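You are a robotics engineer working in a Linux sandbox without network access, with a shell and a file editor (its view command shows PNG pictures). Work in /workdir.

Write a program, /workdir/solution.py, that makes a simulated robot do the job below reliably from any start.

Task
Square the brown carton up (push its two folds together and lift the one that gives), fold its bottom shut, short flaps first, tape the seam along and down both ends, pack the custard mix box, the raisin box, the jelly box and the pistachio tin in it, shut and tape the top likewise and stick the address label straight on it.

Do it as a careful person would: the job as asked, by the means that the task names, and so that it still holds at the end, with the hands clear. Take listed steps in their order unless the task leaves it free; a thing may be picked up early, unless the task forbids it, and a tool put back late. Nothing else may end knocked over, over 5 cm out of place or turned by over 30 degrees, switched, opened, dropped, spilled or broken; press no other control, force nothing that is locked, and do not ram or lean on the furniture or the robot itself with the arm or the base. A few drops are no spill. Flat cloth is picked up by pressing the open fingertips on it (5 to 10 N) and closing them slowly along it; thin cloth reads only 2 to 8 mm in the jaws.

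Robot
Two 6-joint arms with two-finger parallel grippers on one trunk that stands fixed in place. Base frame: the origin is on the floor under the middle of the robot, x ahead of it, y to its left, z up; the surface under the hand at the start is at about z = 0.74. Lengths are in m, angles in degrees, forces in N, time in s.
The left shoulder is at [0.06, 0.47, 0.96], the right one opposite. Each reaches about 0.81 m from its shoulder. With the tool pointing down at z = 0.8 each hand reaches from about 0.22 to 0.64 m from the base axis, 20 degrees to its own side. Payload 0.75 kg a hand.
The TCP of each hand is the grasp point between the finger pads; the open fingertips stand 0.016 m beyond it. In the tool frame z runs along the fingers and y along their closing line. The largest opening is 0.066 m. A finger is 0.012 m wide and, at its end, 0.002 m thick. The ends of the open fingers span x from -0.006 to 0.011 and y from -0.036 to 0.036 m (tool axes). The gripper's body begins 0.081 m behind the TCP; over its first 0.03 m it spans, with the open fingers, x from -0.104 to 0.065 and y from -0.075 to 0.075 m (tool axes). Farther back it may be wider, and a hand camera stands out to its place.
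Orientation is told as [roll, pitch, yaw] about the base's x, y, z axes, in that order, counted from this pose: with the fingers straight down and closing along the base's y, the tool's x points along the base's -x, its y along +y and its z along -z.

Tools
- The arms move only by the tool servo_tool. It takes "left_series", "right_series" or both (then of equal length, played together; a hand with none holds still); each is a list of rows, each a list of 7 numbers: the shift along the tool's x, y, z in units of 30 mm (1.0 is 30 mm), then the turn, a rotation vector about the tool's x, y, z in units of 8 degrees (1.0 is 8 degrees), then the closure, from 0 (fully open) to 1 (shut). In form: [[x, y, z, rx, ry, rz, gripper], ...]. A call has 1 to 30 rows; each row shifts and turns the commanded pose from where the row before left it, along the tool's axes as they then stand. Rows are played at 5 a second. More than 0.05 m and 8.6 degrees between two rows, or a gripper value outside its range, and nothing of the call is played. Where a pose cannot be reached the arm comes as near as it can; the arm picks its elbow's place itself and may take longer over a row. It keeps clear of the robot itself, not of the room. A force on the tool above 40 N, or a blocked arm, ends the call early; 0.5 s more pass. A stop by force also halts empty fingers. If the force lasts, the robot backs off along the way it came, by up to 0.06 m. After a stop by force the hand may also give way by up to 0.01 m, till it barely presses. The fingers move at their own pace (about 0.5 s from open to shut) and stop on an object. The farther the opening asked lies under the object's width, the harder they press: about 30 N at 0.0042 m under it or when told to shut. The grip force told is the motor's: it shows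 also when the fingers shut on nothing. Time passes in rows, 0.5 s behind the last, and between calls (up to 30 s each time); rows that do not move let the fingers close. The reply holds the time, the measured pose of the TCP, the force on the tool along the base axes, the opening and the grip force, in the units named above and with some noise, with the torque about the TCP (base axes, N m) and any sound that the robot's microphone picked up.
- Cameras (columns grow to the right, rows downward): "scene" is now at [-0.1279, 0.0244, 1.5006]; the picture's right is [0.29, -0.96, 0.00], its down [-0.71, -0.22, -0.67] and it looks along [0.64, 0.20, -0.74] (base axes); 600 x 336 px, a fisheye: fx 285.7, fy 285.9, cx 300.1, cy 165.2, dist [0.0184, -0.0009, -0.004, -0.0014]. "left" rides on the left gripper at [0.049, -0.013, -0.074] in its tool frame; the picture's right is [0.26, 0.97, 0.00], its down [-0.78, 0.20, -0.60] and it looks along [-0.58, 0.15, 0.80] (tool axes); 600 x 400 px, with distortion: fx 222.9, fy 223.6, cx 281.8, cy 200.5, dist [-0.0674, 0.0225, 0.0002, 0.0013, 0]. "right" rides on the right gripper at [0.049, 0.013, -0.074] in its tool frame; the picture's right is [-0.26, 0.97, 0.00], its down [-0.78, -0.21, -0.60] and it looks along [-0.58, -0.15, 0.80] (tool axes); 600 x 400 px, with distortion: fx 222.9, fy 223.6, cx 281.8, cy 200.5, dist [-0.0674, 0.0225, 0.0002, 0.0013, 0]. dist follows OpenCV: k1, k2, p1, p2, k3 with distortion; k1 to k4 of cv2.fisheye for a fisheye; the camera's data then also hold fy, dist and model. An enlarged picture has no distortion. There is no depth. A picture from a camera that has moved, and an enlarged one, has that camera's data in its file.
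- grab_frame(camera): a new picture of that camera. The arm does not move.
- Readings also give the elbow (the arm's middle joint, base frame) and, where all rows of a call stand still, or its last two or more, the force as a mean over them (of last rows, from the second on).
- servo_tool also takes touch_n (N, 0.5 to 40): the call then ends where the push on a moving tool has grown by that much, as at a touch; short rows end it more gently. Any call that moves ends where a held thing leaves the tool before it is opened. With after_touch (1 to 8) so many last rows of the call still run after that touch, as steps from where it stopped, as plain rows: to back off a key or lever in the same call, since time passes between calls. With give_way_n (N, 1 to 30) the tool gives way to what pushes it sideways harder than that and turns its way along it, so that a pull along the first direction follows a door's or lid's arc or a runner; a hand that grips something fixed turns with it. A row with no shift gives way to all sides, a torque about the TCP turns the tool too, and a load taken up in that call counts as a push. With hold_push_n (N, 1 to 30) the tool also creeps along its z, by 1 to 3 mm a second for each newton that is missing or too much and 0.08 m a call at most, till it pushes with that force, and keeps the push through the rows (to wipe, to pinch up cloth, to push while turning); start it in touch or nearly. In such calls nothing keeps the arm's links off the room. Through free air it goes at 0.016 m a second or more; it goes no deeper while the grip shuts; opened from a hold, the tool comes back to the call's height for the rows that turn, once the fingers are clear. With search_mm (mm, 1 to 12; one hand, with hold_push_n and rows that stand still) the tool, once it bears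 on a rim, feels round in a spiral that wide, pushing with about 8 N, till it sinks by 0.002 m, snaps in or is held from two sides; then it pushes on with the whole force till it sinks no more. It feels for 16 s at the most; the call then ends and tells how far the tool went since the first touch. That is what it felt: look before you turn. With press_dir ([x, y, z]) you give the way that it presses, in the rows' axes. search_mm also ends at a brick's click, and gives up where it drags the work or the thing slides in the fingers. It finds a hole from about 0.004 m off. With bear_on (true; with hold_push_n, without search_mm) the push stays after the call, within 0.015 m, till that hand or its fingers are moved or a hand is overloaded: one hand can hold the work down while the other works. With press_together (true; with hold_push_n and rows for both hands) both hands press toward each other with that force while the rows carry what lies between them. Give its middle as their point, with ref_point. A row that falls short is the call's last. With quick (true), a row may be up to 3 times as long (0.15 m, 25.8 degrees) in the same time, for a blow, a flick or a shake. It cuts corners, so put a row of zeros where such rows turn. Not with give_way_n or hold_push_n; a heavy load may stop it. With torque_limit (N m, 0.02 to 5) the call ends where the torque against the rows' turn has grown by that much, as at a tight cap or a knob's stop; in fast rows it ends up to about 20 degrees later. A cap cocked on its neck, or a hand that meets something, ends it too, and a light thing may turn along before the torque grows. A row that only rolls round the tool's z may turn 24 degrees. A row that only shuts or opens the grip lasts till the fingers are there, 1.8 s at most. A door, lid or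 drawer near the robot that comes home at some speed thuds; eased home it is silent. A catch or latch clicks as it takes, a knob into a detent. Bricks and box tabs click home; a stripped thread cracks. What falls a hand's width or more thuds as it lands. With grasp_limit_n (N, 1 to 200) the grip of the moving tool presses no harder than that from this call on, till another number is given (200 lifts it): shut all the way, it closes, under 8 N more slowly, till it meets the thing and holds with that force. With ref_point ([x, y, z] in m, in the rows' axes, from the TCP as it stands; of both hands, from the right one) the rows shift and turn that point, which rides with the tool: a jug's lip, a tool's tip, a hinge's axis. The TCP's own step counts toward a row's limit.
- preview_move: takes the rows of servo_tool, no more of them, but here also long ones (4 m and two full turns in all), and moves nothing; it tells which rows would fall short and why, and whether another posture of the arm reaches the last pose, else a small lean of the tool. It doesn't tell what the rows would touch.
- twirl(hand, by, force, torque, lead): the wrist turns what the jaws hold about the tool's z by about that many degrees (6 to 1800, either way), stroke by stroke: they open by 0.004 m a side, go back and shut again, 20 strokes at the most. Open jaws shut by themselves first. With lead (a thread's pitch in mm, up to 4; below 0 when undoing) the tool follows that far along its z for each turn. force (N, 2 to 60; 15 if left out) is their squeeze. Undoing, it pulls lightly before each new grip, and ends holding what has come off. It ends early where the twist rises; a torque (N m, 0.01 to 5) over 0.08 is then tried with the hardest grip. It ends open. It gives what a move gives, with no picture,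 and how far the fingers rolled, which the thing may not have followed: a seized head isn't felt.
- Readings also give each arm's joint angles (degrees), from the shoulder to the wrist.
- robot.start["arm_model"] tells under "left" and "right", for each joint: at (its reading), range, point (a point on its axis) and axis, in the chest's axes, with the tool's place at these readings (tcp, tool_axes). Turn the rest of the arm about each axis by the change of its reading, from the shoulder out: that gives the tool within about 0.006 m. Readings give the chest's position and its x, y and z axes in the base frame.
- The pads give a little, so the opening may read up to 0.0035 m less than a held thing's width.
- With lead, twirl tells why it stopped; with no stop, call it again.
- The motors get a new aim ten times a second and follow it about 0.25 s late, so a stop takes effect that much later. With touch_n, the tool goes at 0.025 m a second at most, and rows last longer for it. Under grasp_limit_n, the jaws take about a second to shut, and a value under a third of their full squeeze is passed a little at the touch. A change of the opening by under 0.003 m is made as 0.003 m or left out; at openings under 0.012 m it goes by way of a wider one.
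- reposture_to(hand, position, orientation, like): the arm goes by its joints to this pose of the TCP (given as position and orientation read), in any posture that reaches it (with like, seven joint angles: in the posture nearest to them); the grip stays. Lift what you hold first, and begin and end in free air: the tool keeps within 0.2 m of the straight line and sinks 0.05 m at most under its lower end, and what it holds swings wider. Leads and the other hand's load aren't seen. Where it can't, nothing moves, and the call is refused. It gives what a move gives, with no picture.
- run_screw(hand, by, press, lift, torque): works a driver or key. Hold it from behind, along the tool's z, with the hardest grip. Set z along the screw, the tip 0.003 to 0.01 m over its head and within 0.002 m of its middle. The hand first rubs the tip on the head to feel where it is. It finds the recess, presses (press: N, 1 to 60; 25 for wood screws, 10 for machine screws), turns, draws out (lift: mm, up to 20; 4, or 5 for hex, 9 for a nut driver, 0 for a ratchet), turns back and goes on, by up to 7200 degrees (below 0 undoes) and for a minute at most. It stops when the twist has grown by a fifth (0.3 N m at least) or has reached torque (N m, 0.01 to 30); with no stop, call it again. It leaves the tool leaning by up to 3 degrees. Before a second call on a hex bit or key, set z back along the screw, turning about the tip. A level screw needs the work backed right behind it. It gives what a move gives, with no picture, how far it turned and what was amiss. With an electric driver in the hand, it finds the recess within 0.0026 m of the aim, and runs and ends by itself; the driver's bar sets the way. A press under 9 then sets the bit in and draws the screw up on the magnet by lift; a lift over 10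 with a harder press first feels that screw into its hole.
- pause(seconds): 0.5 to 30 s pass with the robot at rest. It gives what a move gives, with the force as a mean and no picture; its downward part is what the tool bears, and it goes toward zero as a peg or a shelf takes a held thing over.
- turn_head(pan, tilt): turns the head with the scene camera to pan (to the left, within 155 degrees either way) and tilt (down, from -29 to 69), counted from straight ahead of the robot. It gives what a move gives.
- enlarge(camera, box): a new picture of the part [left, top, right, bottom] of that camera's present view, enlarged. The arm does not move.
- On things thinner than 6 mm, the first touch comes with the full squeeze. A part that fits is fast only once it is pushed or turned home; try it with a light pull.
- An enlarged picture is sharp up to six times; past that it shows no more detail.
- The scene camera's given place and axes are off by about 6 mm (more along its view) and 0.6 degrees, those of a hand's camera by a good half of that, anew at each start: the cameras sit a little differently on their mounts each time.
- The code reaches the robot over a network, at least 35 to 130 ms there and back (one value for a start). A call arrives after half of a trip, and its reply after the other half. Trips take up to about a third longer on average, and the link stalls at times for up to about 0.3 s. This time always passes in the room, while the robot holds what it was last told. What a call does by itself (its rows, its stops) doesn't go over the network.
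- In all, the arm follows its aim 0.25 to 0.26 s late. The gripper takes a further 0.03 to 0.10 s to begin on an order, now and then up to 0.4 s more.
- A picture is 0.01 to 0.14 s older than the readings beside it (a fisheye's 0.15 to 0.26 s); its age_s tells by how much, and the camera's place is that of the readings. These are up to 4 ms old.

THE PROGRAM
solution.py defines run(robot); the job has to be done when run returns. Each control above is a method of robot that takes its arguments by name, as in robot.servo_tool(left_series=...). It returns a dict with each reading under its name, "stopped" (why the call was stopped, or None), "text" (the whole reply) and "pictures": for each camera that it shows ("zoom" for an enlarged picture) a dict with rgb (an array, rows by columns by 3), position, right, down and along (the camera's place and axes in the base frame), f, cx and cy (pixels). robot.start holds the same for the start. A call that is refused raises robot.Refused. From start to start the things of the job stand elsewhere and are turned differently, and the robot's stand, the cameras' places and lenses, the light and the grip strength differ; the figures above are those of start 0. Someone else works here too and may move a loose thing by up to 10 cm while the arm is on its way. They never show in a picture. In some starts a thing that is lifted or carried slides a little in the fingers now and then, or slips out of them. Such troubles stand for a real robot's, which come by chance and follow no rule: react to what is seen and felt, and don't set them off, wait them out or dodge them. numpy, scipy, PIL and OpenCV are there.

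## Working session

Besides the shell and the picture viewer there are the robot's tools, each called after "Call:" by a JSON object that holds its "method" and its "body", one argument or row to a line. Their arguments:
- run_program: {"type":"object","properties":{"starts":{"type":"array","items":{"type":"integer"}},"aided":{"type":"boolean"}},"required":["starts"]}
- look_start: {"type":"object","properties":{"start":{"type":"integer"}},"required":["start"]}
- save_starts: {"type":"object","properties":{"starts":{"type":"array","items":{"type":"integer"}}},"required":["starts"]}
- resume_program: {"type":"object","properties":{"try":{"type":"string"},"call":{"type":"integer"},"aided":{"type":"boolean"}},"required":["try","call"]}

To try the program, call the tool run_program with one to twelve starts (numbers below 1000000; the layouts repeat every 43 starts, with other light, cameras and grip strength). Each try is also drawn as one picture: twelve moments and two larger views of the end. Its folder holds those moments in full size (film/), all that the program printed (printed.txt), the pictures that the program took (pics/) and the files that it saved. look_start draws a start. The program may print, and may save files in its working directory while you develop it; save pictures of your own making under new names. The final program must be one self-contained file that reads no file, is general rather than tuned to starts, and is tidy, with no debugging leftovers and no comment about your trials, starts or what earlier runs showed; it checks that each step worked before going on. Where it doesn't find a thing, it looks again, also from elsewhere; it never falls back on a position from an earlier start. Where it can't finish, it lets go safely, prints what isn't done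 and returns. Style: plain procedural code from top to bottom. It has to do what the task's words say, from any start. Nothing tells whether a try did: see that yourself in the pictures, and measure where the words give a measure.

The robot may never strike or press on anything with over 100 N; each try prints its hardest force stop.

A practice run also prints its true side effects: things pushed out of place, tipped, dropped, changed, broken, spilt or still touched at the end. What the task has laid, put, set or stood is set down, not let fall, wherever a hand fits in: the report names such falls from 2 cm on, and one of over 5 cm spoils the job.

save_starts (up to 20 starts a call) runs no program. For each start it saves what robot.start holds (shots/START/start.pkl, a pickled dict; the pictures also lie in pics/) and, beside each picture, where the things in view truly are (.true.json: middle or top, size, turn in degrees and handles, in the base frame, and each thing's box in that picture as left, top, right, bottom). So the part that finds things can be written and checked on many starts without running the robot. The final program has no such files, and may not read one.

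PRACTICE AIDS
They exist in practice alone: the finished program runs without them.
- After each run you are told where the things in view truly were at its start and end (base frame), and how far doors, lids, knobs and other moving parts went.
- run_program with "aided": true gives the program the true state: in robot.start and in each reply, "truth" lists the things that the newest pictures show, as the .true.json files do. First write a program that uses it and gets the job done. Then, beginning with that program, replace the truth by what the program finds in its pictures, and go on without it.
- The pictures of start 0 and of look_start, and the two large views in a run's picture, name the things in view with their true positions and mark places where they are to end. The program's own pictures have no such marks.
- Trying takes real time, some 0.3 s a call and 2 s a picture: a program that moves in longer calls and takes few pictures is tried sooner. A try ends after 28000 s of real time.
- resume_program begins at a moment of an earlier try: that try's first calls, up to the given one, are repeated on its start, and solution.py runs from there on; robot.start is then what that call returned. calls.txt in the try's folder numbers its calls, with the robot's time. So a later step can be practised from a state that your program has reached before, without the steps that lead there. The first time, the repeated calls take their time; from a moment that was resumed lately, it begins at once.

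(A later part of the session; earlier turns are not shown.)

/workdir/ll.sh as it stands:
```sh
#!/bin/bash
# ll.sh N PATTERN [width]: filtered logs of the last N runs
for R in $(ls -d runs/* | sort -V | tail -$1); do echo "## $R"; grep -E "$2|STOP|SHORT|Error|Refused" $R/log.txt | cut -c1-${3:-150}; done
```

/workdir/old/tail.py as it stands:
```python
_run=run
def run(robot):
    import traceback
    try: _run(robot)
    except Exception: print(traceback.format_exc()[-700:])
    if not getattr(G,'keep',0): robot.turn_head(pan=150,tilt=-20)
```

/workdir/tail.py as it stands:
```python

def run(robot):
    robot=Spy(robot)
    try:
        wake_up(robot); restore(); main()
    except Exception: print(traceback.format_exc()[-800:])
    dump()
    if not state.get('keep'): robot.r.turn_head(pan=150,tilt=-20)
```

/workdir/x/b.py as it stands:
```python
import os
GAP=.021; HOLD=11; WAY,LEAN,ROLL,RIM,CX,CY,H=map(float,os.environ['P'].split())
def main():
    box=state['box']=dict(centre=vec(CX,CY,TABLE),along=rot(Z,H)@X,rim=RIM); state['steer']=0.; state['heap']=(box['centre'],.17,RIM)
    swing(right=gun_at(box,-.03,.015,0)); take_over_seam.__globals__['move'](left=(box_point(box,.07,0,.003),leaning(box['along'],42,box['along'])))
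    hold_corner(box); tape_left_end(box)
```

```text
truly, at the start (base frame, m): brown carton middle [0.347, -0.221, 0.742], turned -25.0 degrees; custard mix box middle [0.401, 0.209, 0.771], turned 118.0 degrees; brown carton inside top [0.327, -0.263, 0.818], turned -25.0 degrees; raisin box middle [0.299, 0.167, 0.765], turned 118.0 degrees; jelly box middle [0.35, 0.059, 0.764], turned -158.0 degrees; pistachio tin middle [0.454, 0.096, 0.771], turned 115.0 degrees; address label middle [0.591, 0.081, 0.815], turned -114.0 degrees; brown carton left wall middle [0.32, -0.208, 0.748], turned to 2.0 degrees (shut 90.0, open 0.0); brown carton left top flap middle [0.357, -0.129, 0.748], turned to 0.0 degrees (shut 90.0, open 0.0); brown carton front top flap middle [0.386, -0.138, 0.742], turned to 0.0 degrees (shut 90.0, open 0.0); brown carton left bottom flap middle [0.283, -0.287, 0.748], turned to 0.0 degrees (shut 90.0, open 0.0); goods board middle [0.37, 0.134, 0.745], turned 115.0 degrees; brown carton front bottom flap middle [0.309, -0.303, 0.742], turned to 0.0 degrees (shut 90.0, open 0.0); brown carton back wall middle [0.483, -0.284, 0.751], turned to 178.0 degrees (shut 90.0, open 0.0); brown carton back top flap middle [0.522, -0.201, 0.751], turned to 0.0 degrees (shut 90.0, open 0.0); brown carton back bottom flap middle [0.445, -0.367, 0.751], turned to 0.0 degrees (shut 90.0, open 0.0)
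truly, at the end (base frame, m): brown carton middle [0.355, -0.159, 0.742], turned -97.0 degrees; custard mix box middle [0.401, 0.209, 0.771], turned 118.0 degrees; brown carton inside top [0.309, -0.153, 0.818], turned -97.0 degrees; raisin box middle [0.299, 0.167, 0.765], turned 118.0 degrees; jelly box middle [0.35, 0.059, 0.764], turned -158.0 degrees; pistachio tin middle [0.454, 0.096, 0.771], turned 115.0 degrees; address label middle [0.591, 0.081, 0.815], turned -114.0 degrees; red tape gun middle [0.459, -0.549, 0.769], turned 18.0 degrees; brown carton right wall middle [0.334, -0.338, 0.744], turned to 2.0 degrees (shut 90.0, open 0.0); brown carton right top flap middle [0.421, -0.348, 0.744], turned to -0.1 degrees (shut 90.0, open 0.0); brown carton right bottom flap middle [0.247, -0.327, 0.745], turned to 0.4 degrees (shut 90.0, open 0.0); brown carton back wall middle [0.338, -0.308, 0.751], turned to 178.0 degrees (shut 90.0, open 0.0); brown carton back top flap middle [0.428, -0.319, 0.751], turned to 0.3 degrees (shut 90.0, open 0.0); brown carton back bottom flap middle [0.247, -0.297, 0.751], turned to 0.0 degrees (shut 90.0, open 0.0)
truly, parts that move: brown carton left wall turns from 90 (shut) to 0 (open) degrees: 2 at the start, 2 to 2 on the way, 2 at the end; brown carton left top flap turns from 90 (shut) to 0 (open) degrees: 0 at the start, -2.1 to 0.4 on the way, -1.3 at the end; brown carton front top flap turns from 90 (shut) to 0 (open) degrees: 0 at the start, 0 to 0 on the way, -0 at the end; brown carton left bottom flap turns from 90 (shut) to 0 (open) degrees: 0 at the start, 0 to 0 on the way, -0 at the end; brown carton front bottom flap turns from 90 (shut) to 0 (open) degrees: 0 at the start, 0 to 0 on the way, 0 at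 the end; brown carton back wall turns from 90 (shut) to 0 (open) degrees: 178 at the start, 178 to 178 on the way, 178 at the end; brown carton back top flap turns from 90 (shut) to 0 (open) degrees: 0 at the start, 0 to 0.5 on the way, 0.3 at the end; brown carton back bottom flap turns from 90 (shut) to 0 (open) degrees: 0 at the start, 0 to 0 on the way, 0 at the end

start 76: the program ran to its end; ended at 154 s after 76 calls; force stops 0; side effects: none; picture: runs/129_start76/film.png
truly, at the start (base frame, m): brown carton middle [0.466, -0.112, 0.742], turned -63.0 degrees; custard mix box middle [0.461, 0.208, 0.771], turned 86.0 degrees; brown carton inside top [0.424, -0.133, 0.818], turned -63.0 degrees; raisin box middle [0.352, 0.227, 0.765], turned 86.0 degrees; jelly box middle [0.337, 0.108, 0.764], turned 170.0 degrees; pistachio tin middle [0.444, 0.084, 0.771], turned 83.0 degrees; address label middle [0.639, 0.107, 0.815], turned -124.0 degrees; goods board middle [0.394, 0.161, 0.745], turned 83.0 degrees; brown carton left bottom flap middle [0.375, -0.125, 0.748], turned to 0.0 degrees (shut 90.0, open 0.0); brown carton front bottom flap middle [0.385, -0.154, 0.742], turned to 0.0 degrees (shut 90.0, open 0.0); brown carton left wall middle [0.453, -0.085, 0.748], turned to 2.0 degrees (shut 90.0, open 0.0); brown carton back bottom flap middle [0.453, -0.287, 0.751], turned to 0.0 degrees (shut 90.0, open 0.0); brown carton left top flap middle [0.531, -0.045, 0.748], turned to 0.0 degrees (shut 90.0, open 0.0); brown carton front top flap middle [0.548, -0.07, 0.742], turned to 0.0 degrees (shut 90.0, open 0.0); brown carton back wall middle [0.535, -0.245, 0.751], turned to 178.0 degrees (shut 90.0, open 0.0); label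 feeder middle [0.661, 0.093, 0.777], turned -124.0 degrees
truly, at the end (base frame, m): brown carton middle [0.387, -0.117, 0.742], turned -83.0 degrees; custard mix box middle [0.461, 0.208, 0.771], turned 86.0 degrees; brown carton inside top [0.341, -0.123, 0.818], turned -83.0 degrees; raisin box middle [0.352, 0.227, 0.765], turned 86.0 degrees; jelly box middle [0.337, 0.108, 0.764], turned 170.0 degrees; pistachio tin middle [0.444, 0.084, 0.771], turned 83.0 degrees; address label middle [0.639, 0.107, 0.815], turned -124.0 degrees; red tape gun middle [0.522, -0.547, 0.769], turned -9.0 degrees; brown carton right bottom flap middle [0.324, -0.307, 0.744], turned to -0.0 degrees (shut 90.0, open 0.0); goods board middle [0.394, 0.161, 0.745], turned 83.0 degrees; brown carton back bottom flap middle [0.316, -0.277, 0.751], turned to 0.0 degrees (shut 90.0, open 0.0)
truly, parts that move: brown carton left bottom flap turns from 90 (shut) to 0 (open) degrees: 0 at the start, 0 to 0 on the way, 0 at the end; brown carton front bottom flap turns from 90 (shut) to 0 (open) degrees: 0 at the start, 0 to 0 on the way, 0 at the end; brown carton left wall turns from 90 (shut) to 0 (open) degrees: 2 at the start, 2 to 2.1 on the way, 2 at the end; brown carton back bottom flap turns from 90 (shut) to 0 (open) degrees: 0 at the start, 0 to 0 on the way, 0 at the end; brown carton left top flap turns from 90 (shut) to 0 (open) degrees: 0 at the start, 0 to 0 on the way, 0 at the end; brown carton front top flap turns from 90 (shut) to 0 (open) degrees: 0 at the start, 0 to 0 on the way, 0 at the end; brown carton back wall turns from 90 (shut) to 0 (open) degrees: 178 at the start, 177.9 to 178 on the way, 178 at the end; brown carton back top flap turns from 90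 (shut) to 0 (open) degrees: 0 at the start, 0 to 0 on the way, 0 at the end

start 88: the program ran to its end; ended at 176 s after 104 calls; force stops 0; side effects: kit board was pushed out of place; picture: runs/129_start88/film.png
truly, at the start (base frame, m): brown carton middle [0.427, -0.318, 0.742], turned -97.0 degrees; custard mix box middle [0.329, -0.092, 0.771], turned -97.0 degrees; brown carton inside top [0.38, -0.312, 0.818], turned -97.0 degrees; raisin box middle [0.436, -0.116, 0.765], turned -97.0 degrees; jelly box middle [0.457, 0.002, 0.764], turned -13.0 degrees; pistachio tin middle [0.351, 0.031, 0.771], turned -100.0 degrees; address label middle [0.648, -0.159, 0.815], turned -89.0 degrees; brown carton front bottom flap middle [0.336, -0.306, 0.742], turned to 0.0 degrees (shut 90.0, open 0.0); brown carton left bottom flap middle [0.344, -0.277, 0.748], turned to 0.0 degrees (shut 90.0, open 0.0); brown carton back bottom flap middle [0.317, -0.455, 0.751], turned to 0.0 degrees (shut 90.0, open 0.0); brown carton left wall middle [0.43, -0.288, 0.748], turned to 2.0 degrees (shut 90.0, open 0.0); brown carton back wall middle [0.408, -0.466, 0.751], turned to 178.0 degrees (shut 90.0, open 0.0); brown carton left top flap middle [0.517, -0.299, 0.748], turned to 0.0 degrees (shut 90.0, open 0.0); brown carton front top flap middle [0.517, -0.329, 0.742], turned to 0.0 degrees (shut 90.0, open 0.0); brown carton back top flap middle [0.498, -0.478, 0.751], turned to 0.0 degrees (shut 90.0, open 0.0); goods board middle [0.397, -0.048, 0.745], turned -100.0 degrees
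truly, at the end (base frame, m): brown carton middle [0.347, -0.183, 0.742], turned -80.0 degrees; custard mix box middle [0.37, 0.061, 0.771], turned -94.0 degrees; brown carton inside top [0.3, -0.191, 0.818], turned -80.0 degrees; raisin box middle [0.472, 0.03, 0.765], turned -97.0 degrees; jelly box middle [0.49, 0.143, 0.764], turned -11.0 degrees; pistachio tin middle [0.382, 0.169, 0.771], turned -98.0 degrees; address label middle [0.648, -0.159, 0.815], turned -89.0 degrees; red tape gun middle [0.51, -0.773, 0.769], turned 23.0 degrees; brown carton right bottom flap middle [0.293, -0.375, 0.744], turned to -0.0 degrees (shut 90.0, open 0.0); brown carton back bottom flap middle [0.283, -0.346, 0.751], turned to 0.0 degrees (shut 90.0, open 0.0); brown carton right wall middle [0.379, -0.36, 0.744], turned to 2.0 degrees (shut 90.0, open 0.0); brown carton back wall middle [0.373, -0.33, 0.751], turned to 178.0 degrees (shut 90.0, open 0.0); brown carton right top flap middle [0.465, -0.344, 0.744], turned to -0.0 degrees (shut 90.0, open 0.0); brown carton back top flap middle [0.463, -0.314, 0.751], turned to 0.0 degrees (shut 90.0, open 0.0)
truly, parts that move: brown carton front bottom flap turns from 90 (shut) to 0 (open) degrees: 0 at the start, 0 to 0 on the way, 0 at the end; brown carton left bottom flap turns from 90 (shut) to 0 (open) degrees: 0 at the start, 0 to 0 on the way, 0 at the end; brown carton back bottom flap turns from 90 (shut) to 0 (open) degrees: 0 at the start, 0 to 0 on the way, 0 at the end; brown carton left wall turns from 90 (shut) to 0 (open) degrees: 2 at the start, 2 to 2 on the way, 2 at the end; brown carton back wall turns from 90 (shut) to 0 (open) degrees: 178 at the start, 178 to 178 on the way, 178 at the end; brown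 carton left top flap turns from 90 (shut) to 0 (open) degrees: 0 at the start, 0 to 0 on the way, 0 at the end; brown carton front top flap turns from 90 (shut) to 0 (open) degrees: 0 at the start, 0 to 0.1 on the way, 0.1 at the end; brown carton back top flap turns from 90 (shut) to 0 (open) degrees: 0 at the start, 0 to 0 on the way, 0 at the end

start 100: the program ran to its end; ended at 174 s after 94 calls; force stops 0; side effects: none; picture: runs/129_start100/film.png
truly, at the start (base frame, m): custard mix box middle [0.311, 0.326, 0.771], turned -169.0 degrees; brown carton inside top [0.351, -0.057, 0.818], turned 7.0 degrees; raisin box middle [0.321, 0.217, 0.765], turned -169.0 degrees; jelly box middle [0.44, 0.234, 0.764], turned -85.0 degrees; pistachio tin middle [0.434, 0.344, 0.771], turned -172.0 degrees; address label middle [0.619, 0.224, 0.815], turned -114.0 degrees; brown carton left bottom flap middle [0.326, -0.101, 0.748], turned to 0.0 degrees (shut 90.0, open 0.0); brown carton left wall middle [0.315, -0.014, 0.748], turned to 2.0 degrees (shut 90.0, open 0.0); brown carton front bottom flap middle [0.356, -0.101, 0.742], turned to 0.0 degrees (shut 90.0, open 0.0); brown carton left top flap middle [0.305, 0.073, 0.748], turned to 0.0 degrees (shut 90.0, open 0.0); brown carton back bottom flap middle [0.505, -0.083, 0.751], turned to 0.0 degrees (shut 90.0, open 0.0); brown carton front top flap middle [0.334, 0.08, 0.742], turned to 0.0 degrees (shut 90.0, open 0.0); brown carton back wall middle [0.494, 0.007, 0.751], turned to 178.0 degrees (shut 90.0, open 0.0); goods board middle [0.374, 0.275, 0.745], turned -172.0 degrees; brown carton back top flap middle [0.483, 0.098, 0.751], turned to 0.0 degrees (shut 90.0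, open 0.0); label feeder middle [0.643, 0.213, 0.777], turned -114.0 degrees
truly, at the end (base frame, m): brown carton middle [0.396, -0.039, 0.742], turned -98.0 degrees; custard mix box middle [0.311, 0.326, 0.771], turned -169.0 degrees; brown carton inside top [0.349, -0.033, 0.818], turned -98.0 degrees; raisin box middle [0.321, 0.217, 0.765], turned -169.0 degrees; jelly box middle [0.44, 0.234, 0.764], turned -85.0 degrees; pistachio tin middle [0.434, 0.344, 0.771], turned -172.0 degrees; address label middle [0.619, 0.224, 0.815], turned -114.0 degrees; red tape gun middle [0.407, -0.473, 0.769], turned 31.0 degrees; goods board middle [0.374, 0.275, 0.745], turned -172.0 degrees
truly, parts that move: brown carton left bottom flap turns from 90 (shut) to 0 (open) degrees: 0 at the start, 0 to 0 on the way, 0 at the end; brown carton left wall turns from 90 (shut) to 0 (open) degrees: 2 at the start, 2 to 2 on the way, 2 at the end; brown carton front bottom flap turns from 90 (shut) to 0 (open) degrees: 0 at the start, 0 to 0.1 on the way, 0.1 at the end; brown carton left top flap turns from 90 (shut) to 0 (open) degrees: 0 at the start, 0 to 0 on the way, 0 at the end; brown carton back bottom flap turns from 90 (shut) to 0 (open) degrees: 0 at the start, -0.4 to 0.5 on the way, -0.4 at the end; brown carton front top flap turns from 90 (shut) to 0 (open) degrees: 0 at the start, 0 to 0.1 on the way, 0.1 at the end; brown carton back wall turns from 90 (shut) to 0 (open) degrees: 178 at the start, 177.9 to 178 on the way, 178 at the end; brown carton back top flap turns from 90 (shut) to 0 (open) degrees: 0 at the start, -0.1 to 0.4 on the way, 0.4 at the end

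start 143: the program ran to its end; ended at 179 s after 95 calls; force stops 0; side effects: none; picture: runs/129_start143/film.png
truly, at the start (base frame, m): custard mix box middle [0.311, 0.326, 0.771], turned -169.0 degrees; brown carton inside top [0.351, -0.057, 0.818], turned 7.0 degrees; raisin box middle [0.321, 0.217, 0.765], turned -169.0 degrees; jelly box middle [0.44, 0.234, 0.764], turned -85.0 degrees; pistachio tin middle [0.434, 0.344, 0.771], turned -172.0 degrees; address label middle [0.619, 0.224, 0.815], turned -114.0 degrees; goods board middle [0.374, 0.275, 0.745], turned -172.0 degrees; brown carton front top flap middle [0.334, 0.08, 0.742], turned to 0.0 degrees (shut 90.0, open 0.0); brown carton left top flap middle [0.305, 0.073, 0.748], turned to 0.0 degrees (shut 90.0, open 0.0); brown carton left wall middle [0.315, -0.014, 0.748], turned to 2.0 degrees (shut 90.0, open 0.0); brown carton left bottom flap middle [0.326, -0.101, 0.748], turned to 0.0 degrees (shut 90.0, open 0.0); brown carton back top flap middle [0.483, 0.098, 0.751], turned to 0.0 degrees (shut 90.0, open 0.0); brown carton front bottom flap middle [0.356, -0.101, 0.742], turned to 0.0 degrees (shut 90.0, open 0.0); brown carton back wall middle [0.494, 0.007, 0.751], turned to 178.0 degrees (shut 90.0, open 0.0); label feeder middle [0.643, 0.213, 0.777], turned -114.0 degrees; brown carton back bottom flap middle [0.505, -0.083, 0.751], turned to 0.0 degrees (shut 90.0, open 0.0)
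truly, at the end (base frame, m): brown carton middle [0.362, -0.05, 0.742], turned -94.0 degrees; custard mix box middle [0.311, 0.326, 0.771], turned -169.0 degrees; brown carton inside top [0.315, -0.047, 0.818], turned -94.0 degrees; raisin box middle [0.321, 0.217, 0.765], turned -169.0 degrees; jelly box middle [0.44, 0.234, 0.764], turned -85.0 degrees; pistachio tin middle [0.434, 0.344, 0.771], turned -172.0 degrees; address label middle [0.619, 0.224, 0.815], turned -114.0 degrees; red tape gun middle [0.407, -0.473, 0.769], turned 31.0 degrees; goods board middle [0.374, 0.275, 0.745], turned -172.0 degrees
truly, parts that move: brown carton front top flap turns from 90 (shut) to 0 (open) degrees: 0 at the start, 0 to 0.1 on the way, 0.1 at the end; brown carton left top flap turns from 90 (shut) to 0 (open) degrees: 0 at the start, -0.6 to 0.3 on the way, 0.1 at the end; brown carton left wall turns from 90 (shut) to 0 (open) degrees: 2 at the start, 2 to 2 on the way, 2 at the end; brown carton left bottom flap turns from 90 (shut) to 0 (open) degrees: 0 at the start, 0 to 0 on the way, 0 at the end; brown carton back top flap turns from 90 (shut) to 0 (open) degrees: 0 at the start, 0 to 0.5 on the way, 0.3 at the end; brown carton front bottom flap turns from 90 (shut) to 0 (open) degrees: 0 at the start, 0 to 0.2 on the way, 0.2 at the end; brown carton back wall turns from 90 (shut) to 0 (open) degrees: 178 at the start, 178 to 178 on the way, 178 at the end; brown carton back bottom flap turns from 90 (shut) to 0 (open) degrees: 0 at the start, -0.5 to 0.5 on the way, -0.5 at the end

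start 21: the program ran to its end; ended at 151 s after 75 calls; force stops 0; side effects: none; picture: runs/129_start21/film.png
truly, at the start (base frame, m): custard mix box middle [0.338, 0.045, 0.771], turned -87.0 degrees; brown carton inside top [0.431, -0.151, 0.818], turned -117.0 degrees; raisin box middle [0.448, 0.04, 0.765], turned -87.0 degrees; jelly box middle [0.448, 0.16, 0.764], turned -3.0 degrees; pistachio tin middle [0.338, 0.17, 0.771], turned -90.0 degrees; address label middle [0.638, 0.056, 0.815], turned -72.0 degrees; brown carton left bottom flap middle [0.408, -0.106, 0.748], turned to 0.0 degrees (shut 90.0, open 0.0); brown carton front bottom flap middle [0.391, -0.131, 0.742], turned to 0.0 degrees (shut 90.0, open 0.0); brown carton left wall middle [0.487, -0.145, 0.748], turned to 2.0 degrees (shut 90.0, open 0.0); brown carton back bottom flap middle [0.324, -0.266, 0.751], turned to 0.0 degrees (shut 90.0, open 0.0); goods board middle [0.398, 0.1, 0.745], turned -90.0 degrees; brown carton back wall middle [0.406, -0.306, 0.751], turned to 178.0 degrees (shut 90.0, open 0.0); brown carton left top flap middle [0.565, -0.184, 0.748], turned to 0.0 degrees (shut 90.0, open 0.0); brown carton front top flap middle [0.555, -0.213, 0.742], turned to 0.0 degrees (shut 90.0, open 0.0); brown carton back top flap middle [0.488, -0.347, 0.751], turned to 0.0 degrees (shut 90.0, open 0.0); label feeder middle [0.663, 0.064, 0.777], turned -72.0 degrees
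truly, at the end (base frame, m): brown carton middle [0.352, -0.182, 0.742], turned -82.0 degrees; custard mix box middle [0.338, 0.045, 0.771], turned -87.0 degrees; brown carton inside top [0.305, -0.188, 0.818], turned -82.0 degrees; raisin box middle [0.448, 0.04, 0.765], turned -87.0 degrees; jelly box middle [0.448, 0.16, 0.764], turned -3.0 degrees; pistachio tin middle [0.338, 0.17, 0.771], turned -90.0 degrees; address label middle [0.638, 0.056, 0.815], turned -72.0 degrees; red tape gun middle [0.449, -0.604, 0.769], turned -6.0 degrees; brown carton right bottom flap middle [0.289, -0.372, 0.744], turned to -0.0 degrees (shut 90.0, open 0.0); brown carton right wall middle [0.376, -0.36, 0.744], turned to 2.0 degrees (shut 90.0, open 0.0); brown carton back bottom flap middle [0.281, -0.342, 0.751], turned to 0.0 degrees (shut 90.0, open 0.0); brown carton back wall middle [0.372, -0.33, 0.751], turned to 178.0 degrees (shut 90.0, open 0.0); brown carton right top flap middle [0.462, -0.348, 0.744], turned to -0.0 degrees (shut 90.0, open 0.0); brown carton back top flap middle [0.462, -0.318, 0.751], turned to 0.0 degrees (shut 90.0, open 0.0)
truly, parts that move: brown carton left bottom flap turns from 90 (shut) to 0 (open) degrees: 0 at the start, 0 to 0 on the way, 0 at the end; brown carton front bottom flap turns from 90 (shut) to 0 (open) degrees: 0 at the start, 0 to 0 on the way, 0 at the end; brown carton left wall turns from 90 (shut) to 0 (open) degrees: 2 at the start, 2 to 2 on the way, 2 at the end; brown carton back bottom flap turns from 90 (shut) to 0 (open) degrees: 0 at the start, 0 to 0 on the way, 0 at the end; brown carton back wall turns from 90 (shut) to 0 (open) degrees: 178 at the start, 178 to 178 on the way, 178 at the end;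 brown carton left top flap turns from 90 (shut) to 0 (open) degrees: 0 at the start, 0 to 0 on the way, 0 at the end; brown carton front top flap turns from 90 (shut) to 0 (open) degrees: 0 at the start, 0 to 0.1 on the way, 0.1 at the end; brown carton back top flap turns from 90 (shut) to 0 (open) degrees: 0 at the start, 0 to 0 on the way, 0 at the end

start 23: the program ran to its end; ended at 145 s after 74 calls; force stops 0; side effects: none; picture: runs/129_start23/film.png
truly, at the start (base frame, m): brown carton middle [0.455, -0.062, 0.742], turned -76.0 degrees; custard mix box middle [0.388, 0.145, 0.771], turned -87.0 degrees; brown carton inside top [0.41, -0.074, 0.818], turned -76.0 degrees; raisin box middle [0.498, 0.14, 0.765], turned -87.0 degrees; jelly box middle [0.498, 0.26, 0.764], turned -3.0 degrees; pistachio tin middle [0.388, 0.27, 0.771], turned -90.0 degrees; address label middle [0.653, 0.174, 0.815], turned -70.0 degrees; brown carton left bottom flap middle [0.363, -0.054, 0.748], turned to 0.0 degrees (shut 90.0, open 0.0); brown carton front bottom flap middle [0.367, -0.084, 0.742], turned to 0.0 degrees (shut 90.0, open 0.0); brown carton left wall middle [0.448, -0.033, 0.748], turned to 2.0 degrees (shut 90.0, open 0.0); brown carton back bottom flap middle [0.403, -0.23, 0.751], turned to 0.0 degrees (shut 90.0, open 0.0); brown carton left top flap middle [0.532, -0.011, 0.748], turned to 0.0 degrees (shut 90.0, open 0.0); goods board middle [0.448, 0.2, 0.745], turned -90.0 degrees; brown carton back wall middle [0.492, -0.207, 0.751], turned to 178.0 degrees (shut 90.0, open 0.0); brown carton front top flap middle [0.544, -0.04, 0.742], turned to 0.0 degrees (shut 90.0, open 0.0); brown carton back top flap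 middle [0.581, -0.185, 0.751], turned to 0.0 degrees (shut 90.0, open 0.0)
truly, at the end (base frame, m): brown carton middle [0.377, -0.103, 0.742], turned -87.0 degrees; custard mix box middle [0.388, 0.145, 0.771], turned -87.0 degrees; brown carton inside top [0.33, -0.106, 0.819], turned -87.0 degrees; raisin box middle [0.498, 0.14, 0.765], turned -87.0 degrees; jelly box middle [0.498, 0.26, 0.764], turned -3.0 degrees; pistachio tin middle [0.388, 0.27, 0.771], turned -90.0 degrees; address label middle [0.653, 0.174, 0.815], turned -70.0 degrees; red tape gun middle [0.504, -0.509, 0.769], turned 12.0 degrees; goods board middle [0.448, 0.2, 0.745], turned -90.0 degrees; brown carton right bottom flap middle [0.301, -0.288, 0.744], turned to -0.0 degrees (shut 90.0, open 0.0)
truly, parts that move: brown carton left bottom flap turns from 90 (shut) to 0 (open) degrees: 0 at the start, 0 to 0 on the way, 0 at the end; brown carton front bottom flap turns from 90 (shut) to 0 (open) degrees: 0 at the start, 0 to 0 on the way, -0 at the end; brown carton left wall turns from 90 (shut) to 0 (open) degrees: 2 at the start, 2 to 2.1 on the way, 2 at the end; brown carton back bottom flap turns from 90 (shut) to 0 (open) degrees: 0 at the start, 0 to 0 on the way, 0 at the end; brown carton left top flap turns from 90 (shut) to 0 (open) degrees: 0 at the start, 0 to 0 on the way, 0 at the end; brown carton back wall turns from 90 (shut) to 0 (open) degrees: 178 at the start, 177.9 to 178 on the way, 178 at the end; brown carton front top flap turns from 90 (shut) to 0 (open) degrees: 0 at the start, 0 to 0.1 on the way, 0.1 at the end; brown carton back top flap turns from 90 (shut) to 0 (open) degrees: 0 at the start, 0 to 0 on the way, 0 at the end

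start 27: the program ran to its end; ended at 142 s after 73 calls; force stops 0; side effects: none; picture: runs/129_start27/film.png
truly, at the start (base frame, m): custard mix box middle [0.338, 0.095, 0.771], turned -87.0 degrees; brown carton inside top [0.449, -0.118, 0.818], turned -100.0 degrees; raisin box middle [0.448, 0.09, 0.765], turned -87.0 degrees; jelly box middle [0.448, 0.21, 0.764], turned -3.0 degrees; pistachio tin middle [0.338, 0.22, 0.771], turned -90.0 degrees; address label middle [0.654, 0.12, 0.815], turned -119.0 degrees; goods board middle [0.398, 0.15, 0.745], turned -90.0 degrees; brown carton left bottom flap middle [0.414, -0.082, 0.748], turned to 0.0 degrees (shut 90.0, open 0.0); brown carton front bottom flap middle [0.405, -0.111, 0.742], turned to 0.0 degrees (shut 90.0, open 0.0); brown carton back bottom flap middle [0.38, -0.258, 0.751], turned to 0.0 degrees (shut 90.0, open 0.0); brown carton left wall middle [0.5, -0.096, 0.748], turned to 2.0 degrees (shut 90.0, open 0.0); brown carton back wall middle [0.47, -0.274, 0.751], turned to 178.0 degrees (shut 90.0, open 0.0); label feeder middle [0.677, 0.107, 0.777], turned -119.0 degrees; brown carton left top flap middle [0.586, -0.111, 0.748], turned to 0.0 degrees (shut 90.0, open 0.0); brown carton front top flap middle [0.585, -0.141, 0.742], turned to 0.0 degrees (shut 90.0, open 0.0)
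truly, at the end (base frame, m): brown carton middle [0.396, -0.139, 0.742], turned -87.0 degrees; custard mix box middle [0.338, 0.095, 0.771], turned -87.0 degrees; brown carton inside top [0.349, -0.141, 0.818], turned -87.0 degrees; raisin box middle [0.448, 0.09, 0.765], turned -87.0 degrees; jelly box middle [0.448, 0.21, 0.764], turned -3.0 degrees; pistachio tin middle [0.338, 0.22, 0.771], turned -90.0 degrees; address label middle [0.654, 0.12, 0.815], turned -119.0 degrees; red tape gun middle [0.512, -0.559, 0.769], turned 18.0 degrees; brown carton right bottom flap middle [0.317, -0.323, 0.744], turned to -0.0 degrees (shut 90.0, open 0.0); brown carton right wall middle [0.404, -0.319, 0.744], turned to 2.0 degrees (shut 90.0, open 0.0); brown carton back bottom flap middle [0.312, -0.293, 0.751], turned to 0.0 degrees (shut 90.0, open 0.0); goods board middle [0.398, 0.15, 0.745], turned -90.0 degrees
truly, parts that move: brown carton left bottom flap turns from 90 (shut) to 0 (open) degrees: 0 at the start, 0 to 0 on the way, 0 at the end; brown carton front bottom flap turns from 90 (shut) to 0 (open) degrees: 0 at the start, 0 to 0 on the way, 0 at the end; brown carton back bottom flap turns from 90 (shut) to 0 (open) degrees: 0 at the start, 0 to 0 on the way, 0 at the end; brown carton left wall turns from 90 (shut) to 0 (open) degrees: 2 at the start, 2 to 2 on the way, 2 at the end; brown carton back wall turns from 90 (shut) to 0 (open) degrees: 178 at the start, 178 to 178 on the way, 178 at the end; brown carton left top flap turns from 90 (shut) to 0 (open) degrees: 0 at the start, 0 to 0 on the way, 0 at the end; brown carton front top flap turns from 90 (shut) to 0 (open) degrees: 0 at the start, 0 to 0 on the way, 0 at the end; brown carton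 right bottom flap turns from 90 (shut) to 0 (open) degrees: -0 at the start, -0 to -0 on the way, -0 at the end

start 18: the program ran to its end; ended at 130 s after 71 calls; force stops 0; side effects: none; picture: runs/129_start18/film.png
truly, at the start (base frame, m): custard mix box middle [0.297, 0.206, 0.771], turned -88.0 degrees; brown carton inside top [0.259, -0.037, 0.818], turned -101.0 degrees; raisin box middle [0.407, 0.199, 0.765], turned -88.0 degrees; jelly box middle [0.409, 0.319, 0.764], turned -4.0 degrees; pistachio tin middle [0.299, 0.331, 0.771], turned -91.0 degrees; address label middle [0.524, 0.19, 0.815], turned -81.0 degrees; brown carton left wall middle [0.311, -0.017, 0.748], turned to 2.0 degrees (shut 90.0, open 0.0); brown carton left bottom flap middle [0.225, 0.0, 0.748], turned to 0.0 degrees (shut 90.0, open 0.0); brown carton front bottom flap middle [0.216, -0.029, 0.742], turned to 0.0 degrees (shut 90.0, open 0.0); brown carton left top flap middle [0.397, -0.033, 0.748], turned to 0.0 degrees (shut 90.0, open 0.0); brown carton front top flap middle [0.395, -0.064, 0.742], turned to 0.0 degrees (shut 90.0, open 0.0); goods board middle [0.358, 0.26, 0.745], turned -91.0 degrees; brown carton back wall middle [0.277, -0.193, 0.751], turned to 178.0 degrees (shut 90.0, open 0.0); brown carton back bottom flap middle [0.187, -0.176, 0.751], turned to 0.0 degrees (shut 90.0, open 0.0); label feeder middle [0.55, 0.194, 0.777], turned -81.0 degrees; brown carton back top flap middle [0.367, -0.211, 0.751], turned to 0.0 degrees (shut 90.0, open 0.0)
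truly, at the end (base frame, m): brown carton middle [0.371, -0.033, 0.742], turned -99.0 degrees; custard mix box middle [0.297, 0.206, 0.771], turned -88.0 degrees; brown carton inside top [0.324, -0.026, 0.818], turned -99.0 degrees; raisin box middle [0.407, 0.199, 0.765], turned -88.0 degrees; jelly box middle [0.409, 0.319, 0.764], turned -4.0 degrees; pistachio tin middle [0.299, 0.331, 0.771], turned -91.0 degrees; address label middle [0.524, 0.19, 0.815], turned -81.0 degrees; red tape gun middle [0.36, -0.493, 0.769], turned 15.0 degrees; goods board middle [0.358, 0.26, 0.745], turned -91.0 degrees
truly, parts that move: brown carton left wall turns from 90 (shut) to 0 (open) degrees: 2 at the start, 2 to 2 on the way, 2 at the end; brown carton left bottom flap turns from 90 (shut) to 0 (open) degrees: 0 at the start, 0 to 0 on the way, 0 at the end; brown carton front bottom flap turns from 90 (shut) to 0 (open) degrees: 0 at the start, 0 to 0.1 on the way, 0.1 at the end; brown carton left top flap turns from 90 (shut) to 0 (open) degrees: 0 at the start, 0 to 0 on the way, 0 at the end; brown carton front top flap turns from 90 (shut) to 0 (open) degrees: 0 at the start, 0 to 0 on the way, 0 at the end; brown carton back wall turns from 90 (shut) to 0 (open) degrees: 178 at the start, 178 to 178 on the way, 178 at the end; brown carton back bottom flap turns from 90 (shut) to 0 (open) degrees: 0 at the start, 0 to 0 on the way, 0 at the end; brown carton back top flap turns from 90 (shut) to 0 (open) degrees: 0 at the start, 0 to 0 on the way, 0 at the end
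```

```bash
cd /workdir; ./ll.sh 12 'TROUBLE|GAVE|SHORT|Error|^flat|carry' 132 | sed 's/\] 0\.[0-9]* goal/] goal/; s/\[0\.[0-9]*, -\?0\.[0-9]*, /[/' | cut -c1-112
```

```text
## runs/129_start18
flat [ 0.2944 -0.1225 78.7137] goal [ 0.36 -0.11 81.  ] 0.015886552873318714
[61] carry hold |l 369,51,2 e-2,3,0 F-3,13,2 |r 298,-310,3 e-1,-1,-2 F-5,-12,4
[62] carry 0.0 [0.752] -102.0 |l 372,51,2 e1,4,-1 F-2,13,1 |r 300,-309,4 e0,0,-2 F-1,-8,-5
[63] carry 0.5 [0.751] -100.0 |l 402,58,4 e2,3,1 F-3,14,2 |r 336,-303,3 e0,0,-3 F-5,-10,2
[64] carry 1.0 [0.752] -100.0 |l 433,65,4 e3,2,0 F-5,14,1 |r 373,-297,4 e0,0,-2 F-5,-10,2
flat [ 0.3623 -0.1098 80.7754] goal [ 0.36 -0.11 81.  ] 0.015886552873318714
## runs/129_start21
flat [ 0.4384 -0.2412 63.1607] -0.04970562091628672 goal [ 0.36 -0.26 97.  ] 0.0015699021199674368
[63] carry hold |l 523,-75,7 e3,4,0 F6,5,4 |r 358,-403,6 e2,1,1 F-6,-7,1
[64] carry 0.0 [0.752] -116.0 |l 523,-75,7 e3,3,-1 F-2,12,3 |r 359,-403,8 e3,0,2 F-2,-6,-5
[65] carry 0.2 [0.752] -108.0 |l 480,-71,5 e4,2,-1 F1,7,-3 |r 363,-418,7 e1,1,1 F-6,-6,1
[66] carry 0.5 [0.751] -100.0 |l 437,-69,3 e6,3,-2 F8,-1,-2 |r 368,-428,7 e0,1,1 F-5,-6,1
[67] carry 0.8 [0.751] -92.0 |l 391,-71,5 e6,2,2 F-6,16,1 |r 375,-437,6 e0,0,0 F-4,-7,1
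[68] carry 1.0 [0.751] -84.0 |l 349,-75,1 e11,5,-2 F7,-3,-4 |r 383,-440,6 e1,0,0 F-3,-7,0
flat [ 0.3599 -0.2543 97.2703] goal [ 0.36 -0.26 97.  ] 0.0015699021199674368
## runs/129_start23
flat [  0.4838  -0.1345 104.5268] -0.016641255207206884 goal [ 0.39 -0.18 93.  ] 0.022423274314289948
[64] carry hold |l 437,43,4 e-1,1,1 F-7,13,2 |r 532,-309,7 e3,2,2 F-1,-8,1
[65] carry 0.0 [0.751] -76.0 |l 438,42,5 e0,0,1 F-6,13,1 |r 533,-309,8 e3,1,2 F-4,-10,0
[66] carry 0.5 [0.751] -82.0 |l 414,25,3 e5,2,0 F5,1,1 |r 467,-335,8 e3,2,2 F7,-5,-3
[67] carry 1.0 [0.752] -88.0 |l 386,4,3 e5,3,0 F6,2,-2 |r 403,-359,9 e4,3,3 F4,-5,-4
flat [ 0.392  -0.175  93.5902] goal [ 0.39 -0.18 93.  ] 0.022423274314289948
## runs/129_start27
flat [ 0.4774 -0.2002 80.4149] -0.022769639183382484 goal [ 0.39 -0.22 93.  ] 0.021420978771753862
[63] carry hold |l 509,-20,6 e1,0,2 F-5,15,4 |r 446,-380,6 e-1,0,1 F-5,-8,2
[64] carry 0.0 [0.751] -100.0 |l 511,-21,6 e4,0,2 F5,3,4 |r 446,-380,6 e-1,0,0 F-4,-10,1
[65] carry 0.5 [0.751] -94.0 |l 447,-25,5 e2,4,1 F2,5,-2 |r 424,-388,7 e1,3,1 F4,-5,-4
[66] carry 1.0 [0.751] -89.0 |l 390,-33,5 e9,6,2 F7,-3,-2 |r 400,-397,7 e0,5,1 F2,-5,-3
flat [ 0.3941 -0.215  92.7804] goal [ 0.39 -0.22 93.  ] 0.021420978771753862
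## runs/129_start34
flat [  0.4135  -0.2461 154.9806] goal [ 0.36 -0.23 81.  ] 0.017419067790663212
[63] carry hold |l 291,-87,4 e2,1,0 F-10,12,4 |r 615,-240,8 e0,1,2 F-1,-7,1
[64] carry 0.0 [0.752] -23.0 |l 290,-89,6 e1,-1,1 F-11,11,2 |r 615,-240,8 e0,0,1 F-1,-7,0
[65] carry 0.2 [0.751] -34.0 |l 312,-68,4 e-4,-5,-1 F-2,-2,-2 |r 601,-279,6 e-1,2,0 F14,-1,-2
[66] carry 0.3 [0.751] -47.0 |l 346,-49,5 e-1,-3,1 F-7,10,1 |r 581,-319,5 e0,0,-1 F12,-4,-3
[67] carry 0.5 [0.751] -60.0 |l 383,-39,8 e1,-3,4 F-9,14,1 |r 552,-356,6 e1,-1,0 F8,-5,-3
[68] carry 0.7 [0.751] -72.0 |l 418,-40,6 e2,-2,3 F-9,16,2 |r 516,-385,8 e3,-1,2 F7,-6,-4
[69] carry 0.8 [0.751] -85.0 |l 452,-48,7 e4,-1,4 F-7,14,2 |r 472,-407,8 e2,0,2 F5,-7,-3
[70] carry 1.0 [0.752] -97.0 |l 477,-65,6 e0,1,1 F-2,11,2 |r 424,-421,9 e4,1,3 F4,-6,-5
flat [ 0.3508 -0.2299 83.5187] goal [ 0.36 -0.23 81.  ] 0.017419067790663212
## runs/129_start76
flat [  0.5024  -0.1736 117.6155] goal [  0.39  -0.19 101.  ] 0.017174474309564702
[65] carry hold |l 419,-12,5 e1,0,2 F-8,13,3 |r 588,-338,5 e1,-3,0 F12,-4,-2
[66] carry 0.0 [0.751] -63.0 |l 420,-13,5 e2,0,1 F-7,11,0 |r 587,-339,5 e0,-4,-1 F12,-5,-2
[67] carry 0.3 [0.751] -71.0 |l 403,-10,4 e6,1,0 F4,0,1 |r 534,-352,5 e1,-5,-1 F10,-5,-2
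[68] carry 0.7 [0.752] -77.0 |l 380,-11,4 e5,-1,0 F4,-1,0 |r 480,-364,6 e1,-5,0 F7,-6,-3
[69] carry 1.0 [0.754] -83.0 |l 362,-11,4 e7,0,1 F4,0,0 |r 428,-372,8 e3,-4,2 F6,-6,-4
flat [ 0.3993 -0.1871 98.0834] goal [  0.39  -0.19 101.  ] 0.017174474309564702
## runs/129_start77
flat [  0.4132  -0.2463 154.9798] goal [ 0.36 -0.23 81.  ] 0.016861977429961927
[62] carry hold |l 286,-88,1 e-2,1,-3 F-7,3,1 |r 614,-241,2 e-1,0,-3 F12,-2,-2
[63] carry 0.0 [0.751] -24.0 |l 287,-89,1 e-2,0,-4 F-9,9,1 |r 614,-243,2 e0,-2,-4 F14,0,-3
[64] carry 0.2 [0.751] -33.0 |l 303,-70,1 e-13,-8,-4 F-4,-5,-2 |r 599,-278,2 e-4,3,-4 F14,-1,-2
[65] carry 0.3 [0.751] -48.0 |l 348,-47,3 e0,-1,-2 F-8,12,2 |r 581,-322,3 e0,-2,-3 F13,-4,-3
[66] carry 0.5 [0.751] -61.0 |l 385,-36,4 e4,1,0 F-9,14,0 |r 550,-357,4 e-1,-2,-2 F10,-5,-2
[67] carry 0.7 [0.752] -73.0 |l 421,-35,1 e5,3,-2 F-8,15,1 |r 514,-384,5 e1,1,-1 F7,-7,-3
[68] carry 0.8 [0.752] -85.0 |l 453,-46,2 e4,2,-1 F-8,17,2 |r 472,-406,5 e3,1,-1 F6,-8,-3
[69] carry 1.0 [0.753] -97.0 |l 479,-63,2 e2,3,-3 F-3,12,3 |r 423,-420,7 e2,2,1 F2,-6,-3
flat [ 0.3504 -0.2285 83.3109] goal [ 0.36 -0.23 81.  ] 0.016861977429961927
## runs/129_start88
flat [ 0.4229 -0.3929 82.6851] -0.09786462531851037 goal [  0.36  -0.26 101.  ] 0.0006098465595724134
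flat [ 0.4329 -0.2921 83.0289] -0.046855407379209124 goal [  0.36  -0.26 101.  ] 0.0006098465595724134
[93] carry hold |l 452,-110,3 e-3,2,-1 F2,6,8 |r 413,-474,4 e2,-2,-1 F-4,-9,2
[94] carry 0.0 [0.753] -96.0 |l 452,-110,3 e-3,2,-2 F-3,12,5 |r 414,-474,6 e3,-2,0 F0,-8,-3
[95] carry 0.3 [0.753] -91.0 |l 412,-98,2 e0,2,-2 F0,7,-3 |r 407,-463,7 e1,0,1 F4,-6,-2
[96] carry 0.7 [0.753] -86.0 |l 371,-86,1 e2,3,-2 F3,2,-2 |r 401,-451,6 e1,1,0 F4,-5,-3
[97] carry 1.0 [0.753] -80.0 |l 331,-80,1 e6,2,-3 F5,-3,-2 |r 397,-439,7 e2,-1,1 F5,-6,-2
flat [  0.3653  -0.2536 100.1201] -0.0026950430848580176 goal [  0.36  -0.26 101.  ] 0.0006098465595724134
## runs/129_start100
flat [  0.416    0.0029 187.0523] goal [ 0.39 -0.11 81.  ] 0.01853015210725896
[61] carry hold |l 400,134,7 e0,0,1 F-2,7,1 |r 431,-125,6 e-1,3,1 F-4,-10,1
[62] carry 0.0 [0.751] 7.0 |l 400,134,7 e1,0,0 F-4,8,3 |r 432,-125,6 e-1,3,0 F-3,-10,1
[63] carry 0.2 [0.751] -4.0 |l 421,112,7 e1,0,1 F-3,9,0 |r 402,-149,5 e0,2,-1 F4,0,-3
[64] carry 0.4 [0.751] -15.0 |l 440,86,6 e1,0,0 F-3,10,0 |r 374,-168,6 e2,2,0 F3,1,-3
[65] carry 0.6 [0.751] -26.0 |l 459,56,7 e1,2,0 F-1,8,1 |r 345,-182,6 e3,2,0 F2,0,-3
[66] carry 0.8 [0.751] -36.0 |l 476,21,6 e2,2,-1 F-3,11,2 |r 320,-191,7 e4,1,1 F-1,-2,-5
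[67] carry 1.0 [0.751] -48.0 |l 491,-19,7 e3,3,-2 F-2,11,2 |r 296,-197,7 e4,1,1 F-2,0,-5
flat [  0.3905  -0.1145 132.666 ] goal [ 0.39 -0.11 81.  ] 0.01853015210725896
[81] carry hold |l 299,52,0 e1,4,-3 F-6,8,2 |r 542,-218,3 e-4,1,-2 F10,-4,-3
[82] carry 0.0 [0.75] -48.0 |l 300,52,0 e1,4,-4 F-7,8,0 |r 542,-219,3 e-4,1,-3 F12,-1,-3
[83] carry 0.2 [0.751] -58.0 |l 331,64,4 e2,1,0 F-7,11,2 |r 521,-246,2 e-3,-1,-4 F10,-2,-3
[84] carry 0.4 [0.752] -68.0 |l 363,73,3 e1,1,-1 F-6,10,1 |r 495,-266,4 e-3,-1,-2 F8,-4,-4
[85] carry 0.6 [0.752] -78.0 |l 397,76,2 e1,1,-1 F-6,10,1 |r 467,-281,5 e-2,0,-1 F6,-4,-2
[86] carry 0.8 [0.752] -88.0 |l 428,72,2 e-1,0,-1 F-5,10,2 |r 436,-292,6 e-2,0,0 F5,-5,-2
[87] carry 1.0 [0.753] -98.0 |l 461,64,2 e0,1,-1 F-5,12,1 |r 403,-297,8 e-1,0,2 F3,-5,-3
flat [ 0.3849 -0.1092 82.3201] goal [ 0.39 -0.11 81.  ] 0.01853015210725896
## runs/129_start120
flat [  0.4139  -0.2481 154.9088] goal [ 0.37 -0.23 85.  ] 0.016012318940588965
[64] carry hold |l 288,-89,2 e-1,1,-2 F-8,7,2 |r 615,-249,4 e0,-6,-2 F15,-1,-4
[65] carry 0.0 [0.751] -23.0 |l 286,-91,2 e-3,-1,-3 F-9,10,-1 |r 614,-249,3 e-1,-6,-3 F16,-1,-3
[66] carry 0.2 [0.751] -33.0 |l 307,-70,2 e-10,-5,-3 F-3,-2,-3 |r 600,-283,3 e-4,-3,-3 F9,-4,-3
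[67] carry 0.3 [0.751] -46.0 |l 345,-47,2 e-2,0,-2 F-3,3,-2 |r 583,-321,3 e-3,-4,-3 F13,-4,-2
[68] carry 0.5 [0.751] -58.0 |l 382,-37,5 e2,1,1 F-9,13,2 |r 556,-354,4 e-4,-4,-2 F11,-6,-2
[69] carry 0.7 [0.752] -70.0 |l 418,-36,4 e4,1,0 F-7,16,2 |r 522,-382,5 e-4,-3,-1 F8,-7,-3
[70] carry 0.8 [0.752] -82.0 |l 449,-44,5 e3,0,1 F-6,14,2 |r 482,-402,6 e-5,-1,0 F6,-8,-3
[71] carry 1.0 [0.753] -94.0 |l 478,-58,5 e3,1,1 F-2,11,3 |r 439,-416,7 e-5,2,1 F4,-7,-4
flat [ 0.3596 -0.23   86.8534] goal [ 0.37 -0.23 85.  ] 0.016012318940588965
## runs/129_start143
flat [  0.4153   0.0029 186.7972] goal [ 0.36 -0.12 85.  ] 0.02262008154737683
[62] carry hold |l 401,133,6 e1,-1,0 F-4,9,3 |r 430,-126,7 e-1,3,2 F-2,-11,2
[63] carry 0.0 [0.751] 7.0 |l 401,134,6 e1,0,-1 F-4,9,1 |r 431,-125,7 e0,3,1 F1,-6,4
[64] carry 0.2 [0.751] -4.0 |l 416,110,6 e2,0,0 F-1,8,1 |r 396,-151,7 e1,3,1 F5,-1,-3
[65] carry 0.4 [0.751] -15.0 |l 430,82,6 e3,1,-1 F-2,9,1 |r 361,-171,7 e3,3,1 F3,-1,-3
[66] carry 0.6 [0.751] -26.0 |l 442,50,5 e2,2,-2 F-2,10,2 |r 327,-186,8 e3,3,2 F1,-1,-4
[67] carry 0.8 [0.751] -37.0 |l 454,14,5 e3,4,-2 F-2,11,2 |r 296,-197,8 e4,3,2 F0,-1,-4
[68] carry 1.0 [0.751] -48.0 |l 464,-29,6 e6,3,-2 F0,9,3 |r 267,-205,9 e5,3,3 F-1,-1,-3
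flat [  0.3598  -0.1238 132.1768] goal [ 0.36 -0.12 85.  ] 0.02262008154737683
[82] carry hold |l 298,66,1 e-2,1,-2 F-6,10,1 |r 540,-197,4 e-2,5,-1 F7,-2,-2
[83] carry 0.0 [0.751] -47.0 |l 299,66,1 e-1,1,-3 F-6,6,0 |r 540,-198,4 e-2,4,-2 F9,-2,-3
[84] carry 0.2 [0.75] -56.0 |l 331,71,5 e-1,-2,1 F-7,10,1 |r 525,-229,3 e-1,1,-3 F6,-5,-3
[85] carry 0.4 [0.751] -66.0 |l 364,74,5 e-1,-1,1 F-6,10,1 |r 507,-253,5 e0,2,-1 F9,-4,-4
[86] carry 0.6 [0.751] -75.0 |l 396,72,3 e-1,-1,0 F-6,10,1 |r 484,-275,4 e1,2,-2 F7,-5,-3
[87] carry 0.8 [0.751] -84.0 |l 428,64,3 e-1,-1,0 F-4,10,2 |r 458,-292,6 e2,2,0 F5,-5,-4
[88] carry 1.0 [0.751] -94.0 |l 458,52,1 e0,0,-2 F-5,12,0 |r 429,-306,6 e3,1,0 F3,-5,-4
flat [ 0.355  -0.1196 86.1552] goal [ 0.36 -0.12 85.  ] 0.02262008154737683
## runs/129_start163
flat [  0.4134  -0.246  155.0561] goal [ 0.36 -0.23 81.  ] 0.017895807771267536
[63] carry hold |l 291,-85,3 e3,3,-1 F-10,10,2 |r 613,-237,11 e-1,3,5 F-1,-6,0
[64] carry 0.0 [0.752] -23.0 |l 290,-87,4 e2,2,-1 F-9,8,1 |r 613,-237,12 e-1,3,6 F-2,-8,1
[65] carry 0.2 [0.751] -35.0 |l 313,-65,2 e-3,-2,-2 F-1,-4,-2 |r 600,-277,10 e-3,3,4 F13,-1,-3
[66] carry 0.3 [0.751] -48.0 |l 347,-47,6 e0,-2,2 F-8,12,2 |r 579,-320,9 e-2,0,3 F13,-4,-3
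[67] carry 0.5 [0.75] -60.0 |l 384,-38,8 e2,-1,4 F-7,12,1 |r 550,-355,9 e-1,0,3 F10,-6,-3
[68] carry 0.7 [0.751] -73.0 |l 419,-37,5 e3,0,2 F-7,14,1 |r 513,-383,10 e-1,1,4 F8,-6,-2
[69] carry 0.8 [0.751] -85.0 |l 451,-47,6 e3,0,3 F-7,16,2 |r 468,-405,11 e-1,2,5 F3,-7,-3
[70] carry 1.0 [0.751] -97.0 |l 479,-64,6 e2,2,1 F1,8,2 |r 422,-418,10 e1,4,4 F3,-6,-3
flat [ 0.3476 -0.2282 82.8502] goal [ 0.36 -0.23 81.  ] 0.017895807771267536
```

```bash
cd /workdir && cp -r s s_130 && ./clean.py && cp solution.py keep/clean_c.py && ./b.py k,a
```

```text
unknown set()
2229 lines, longest 151
```

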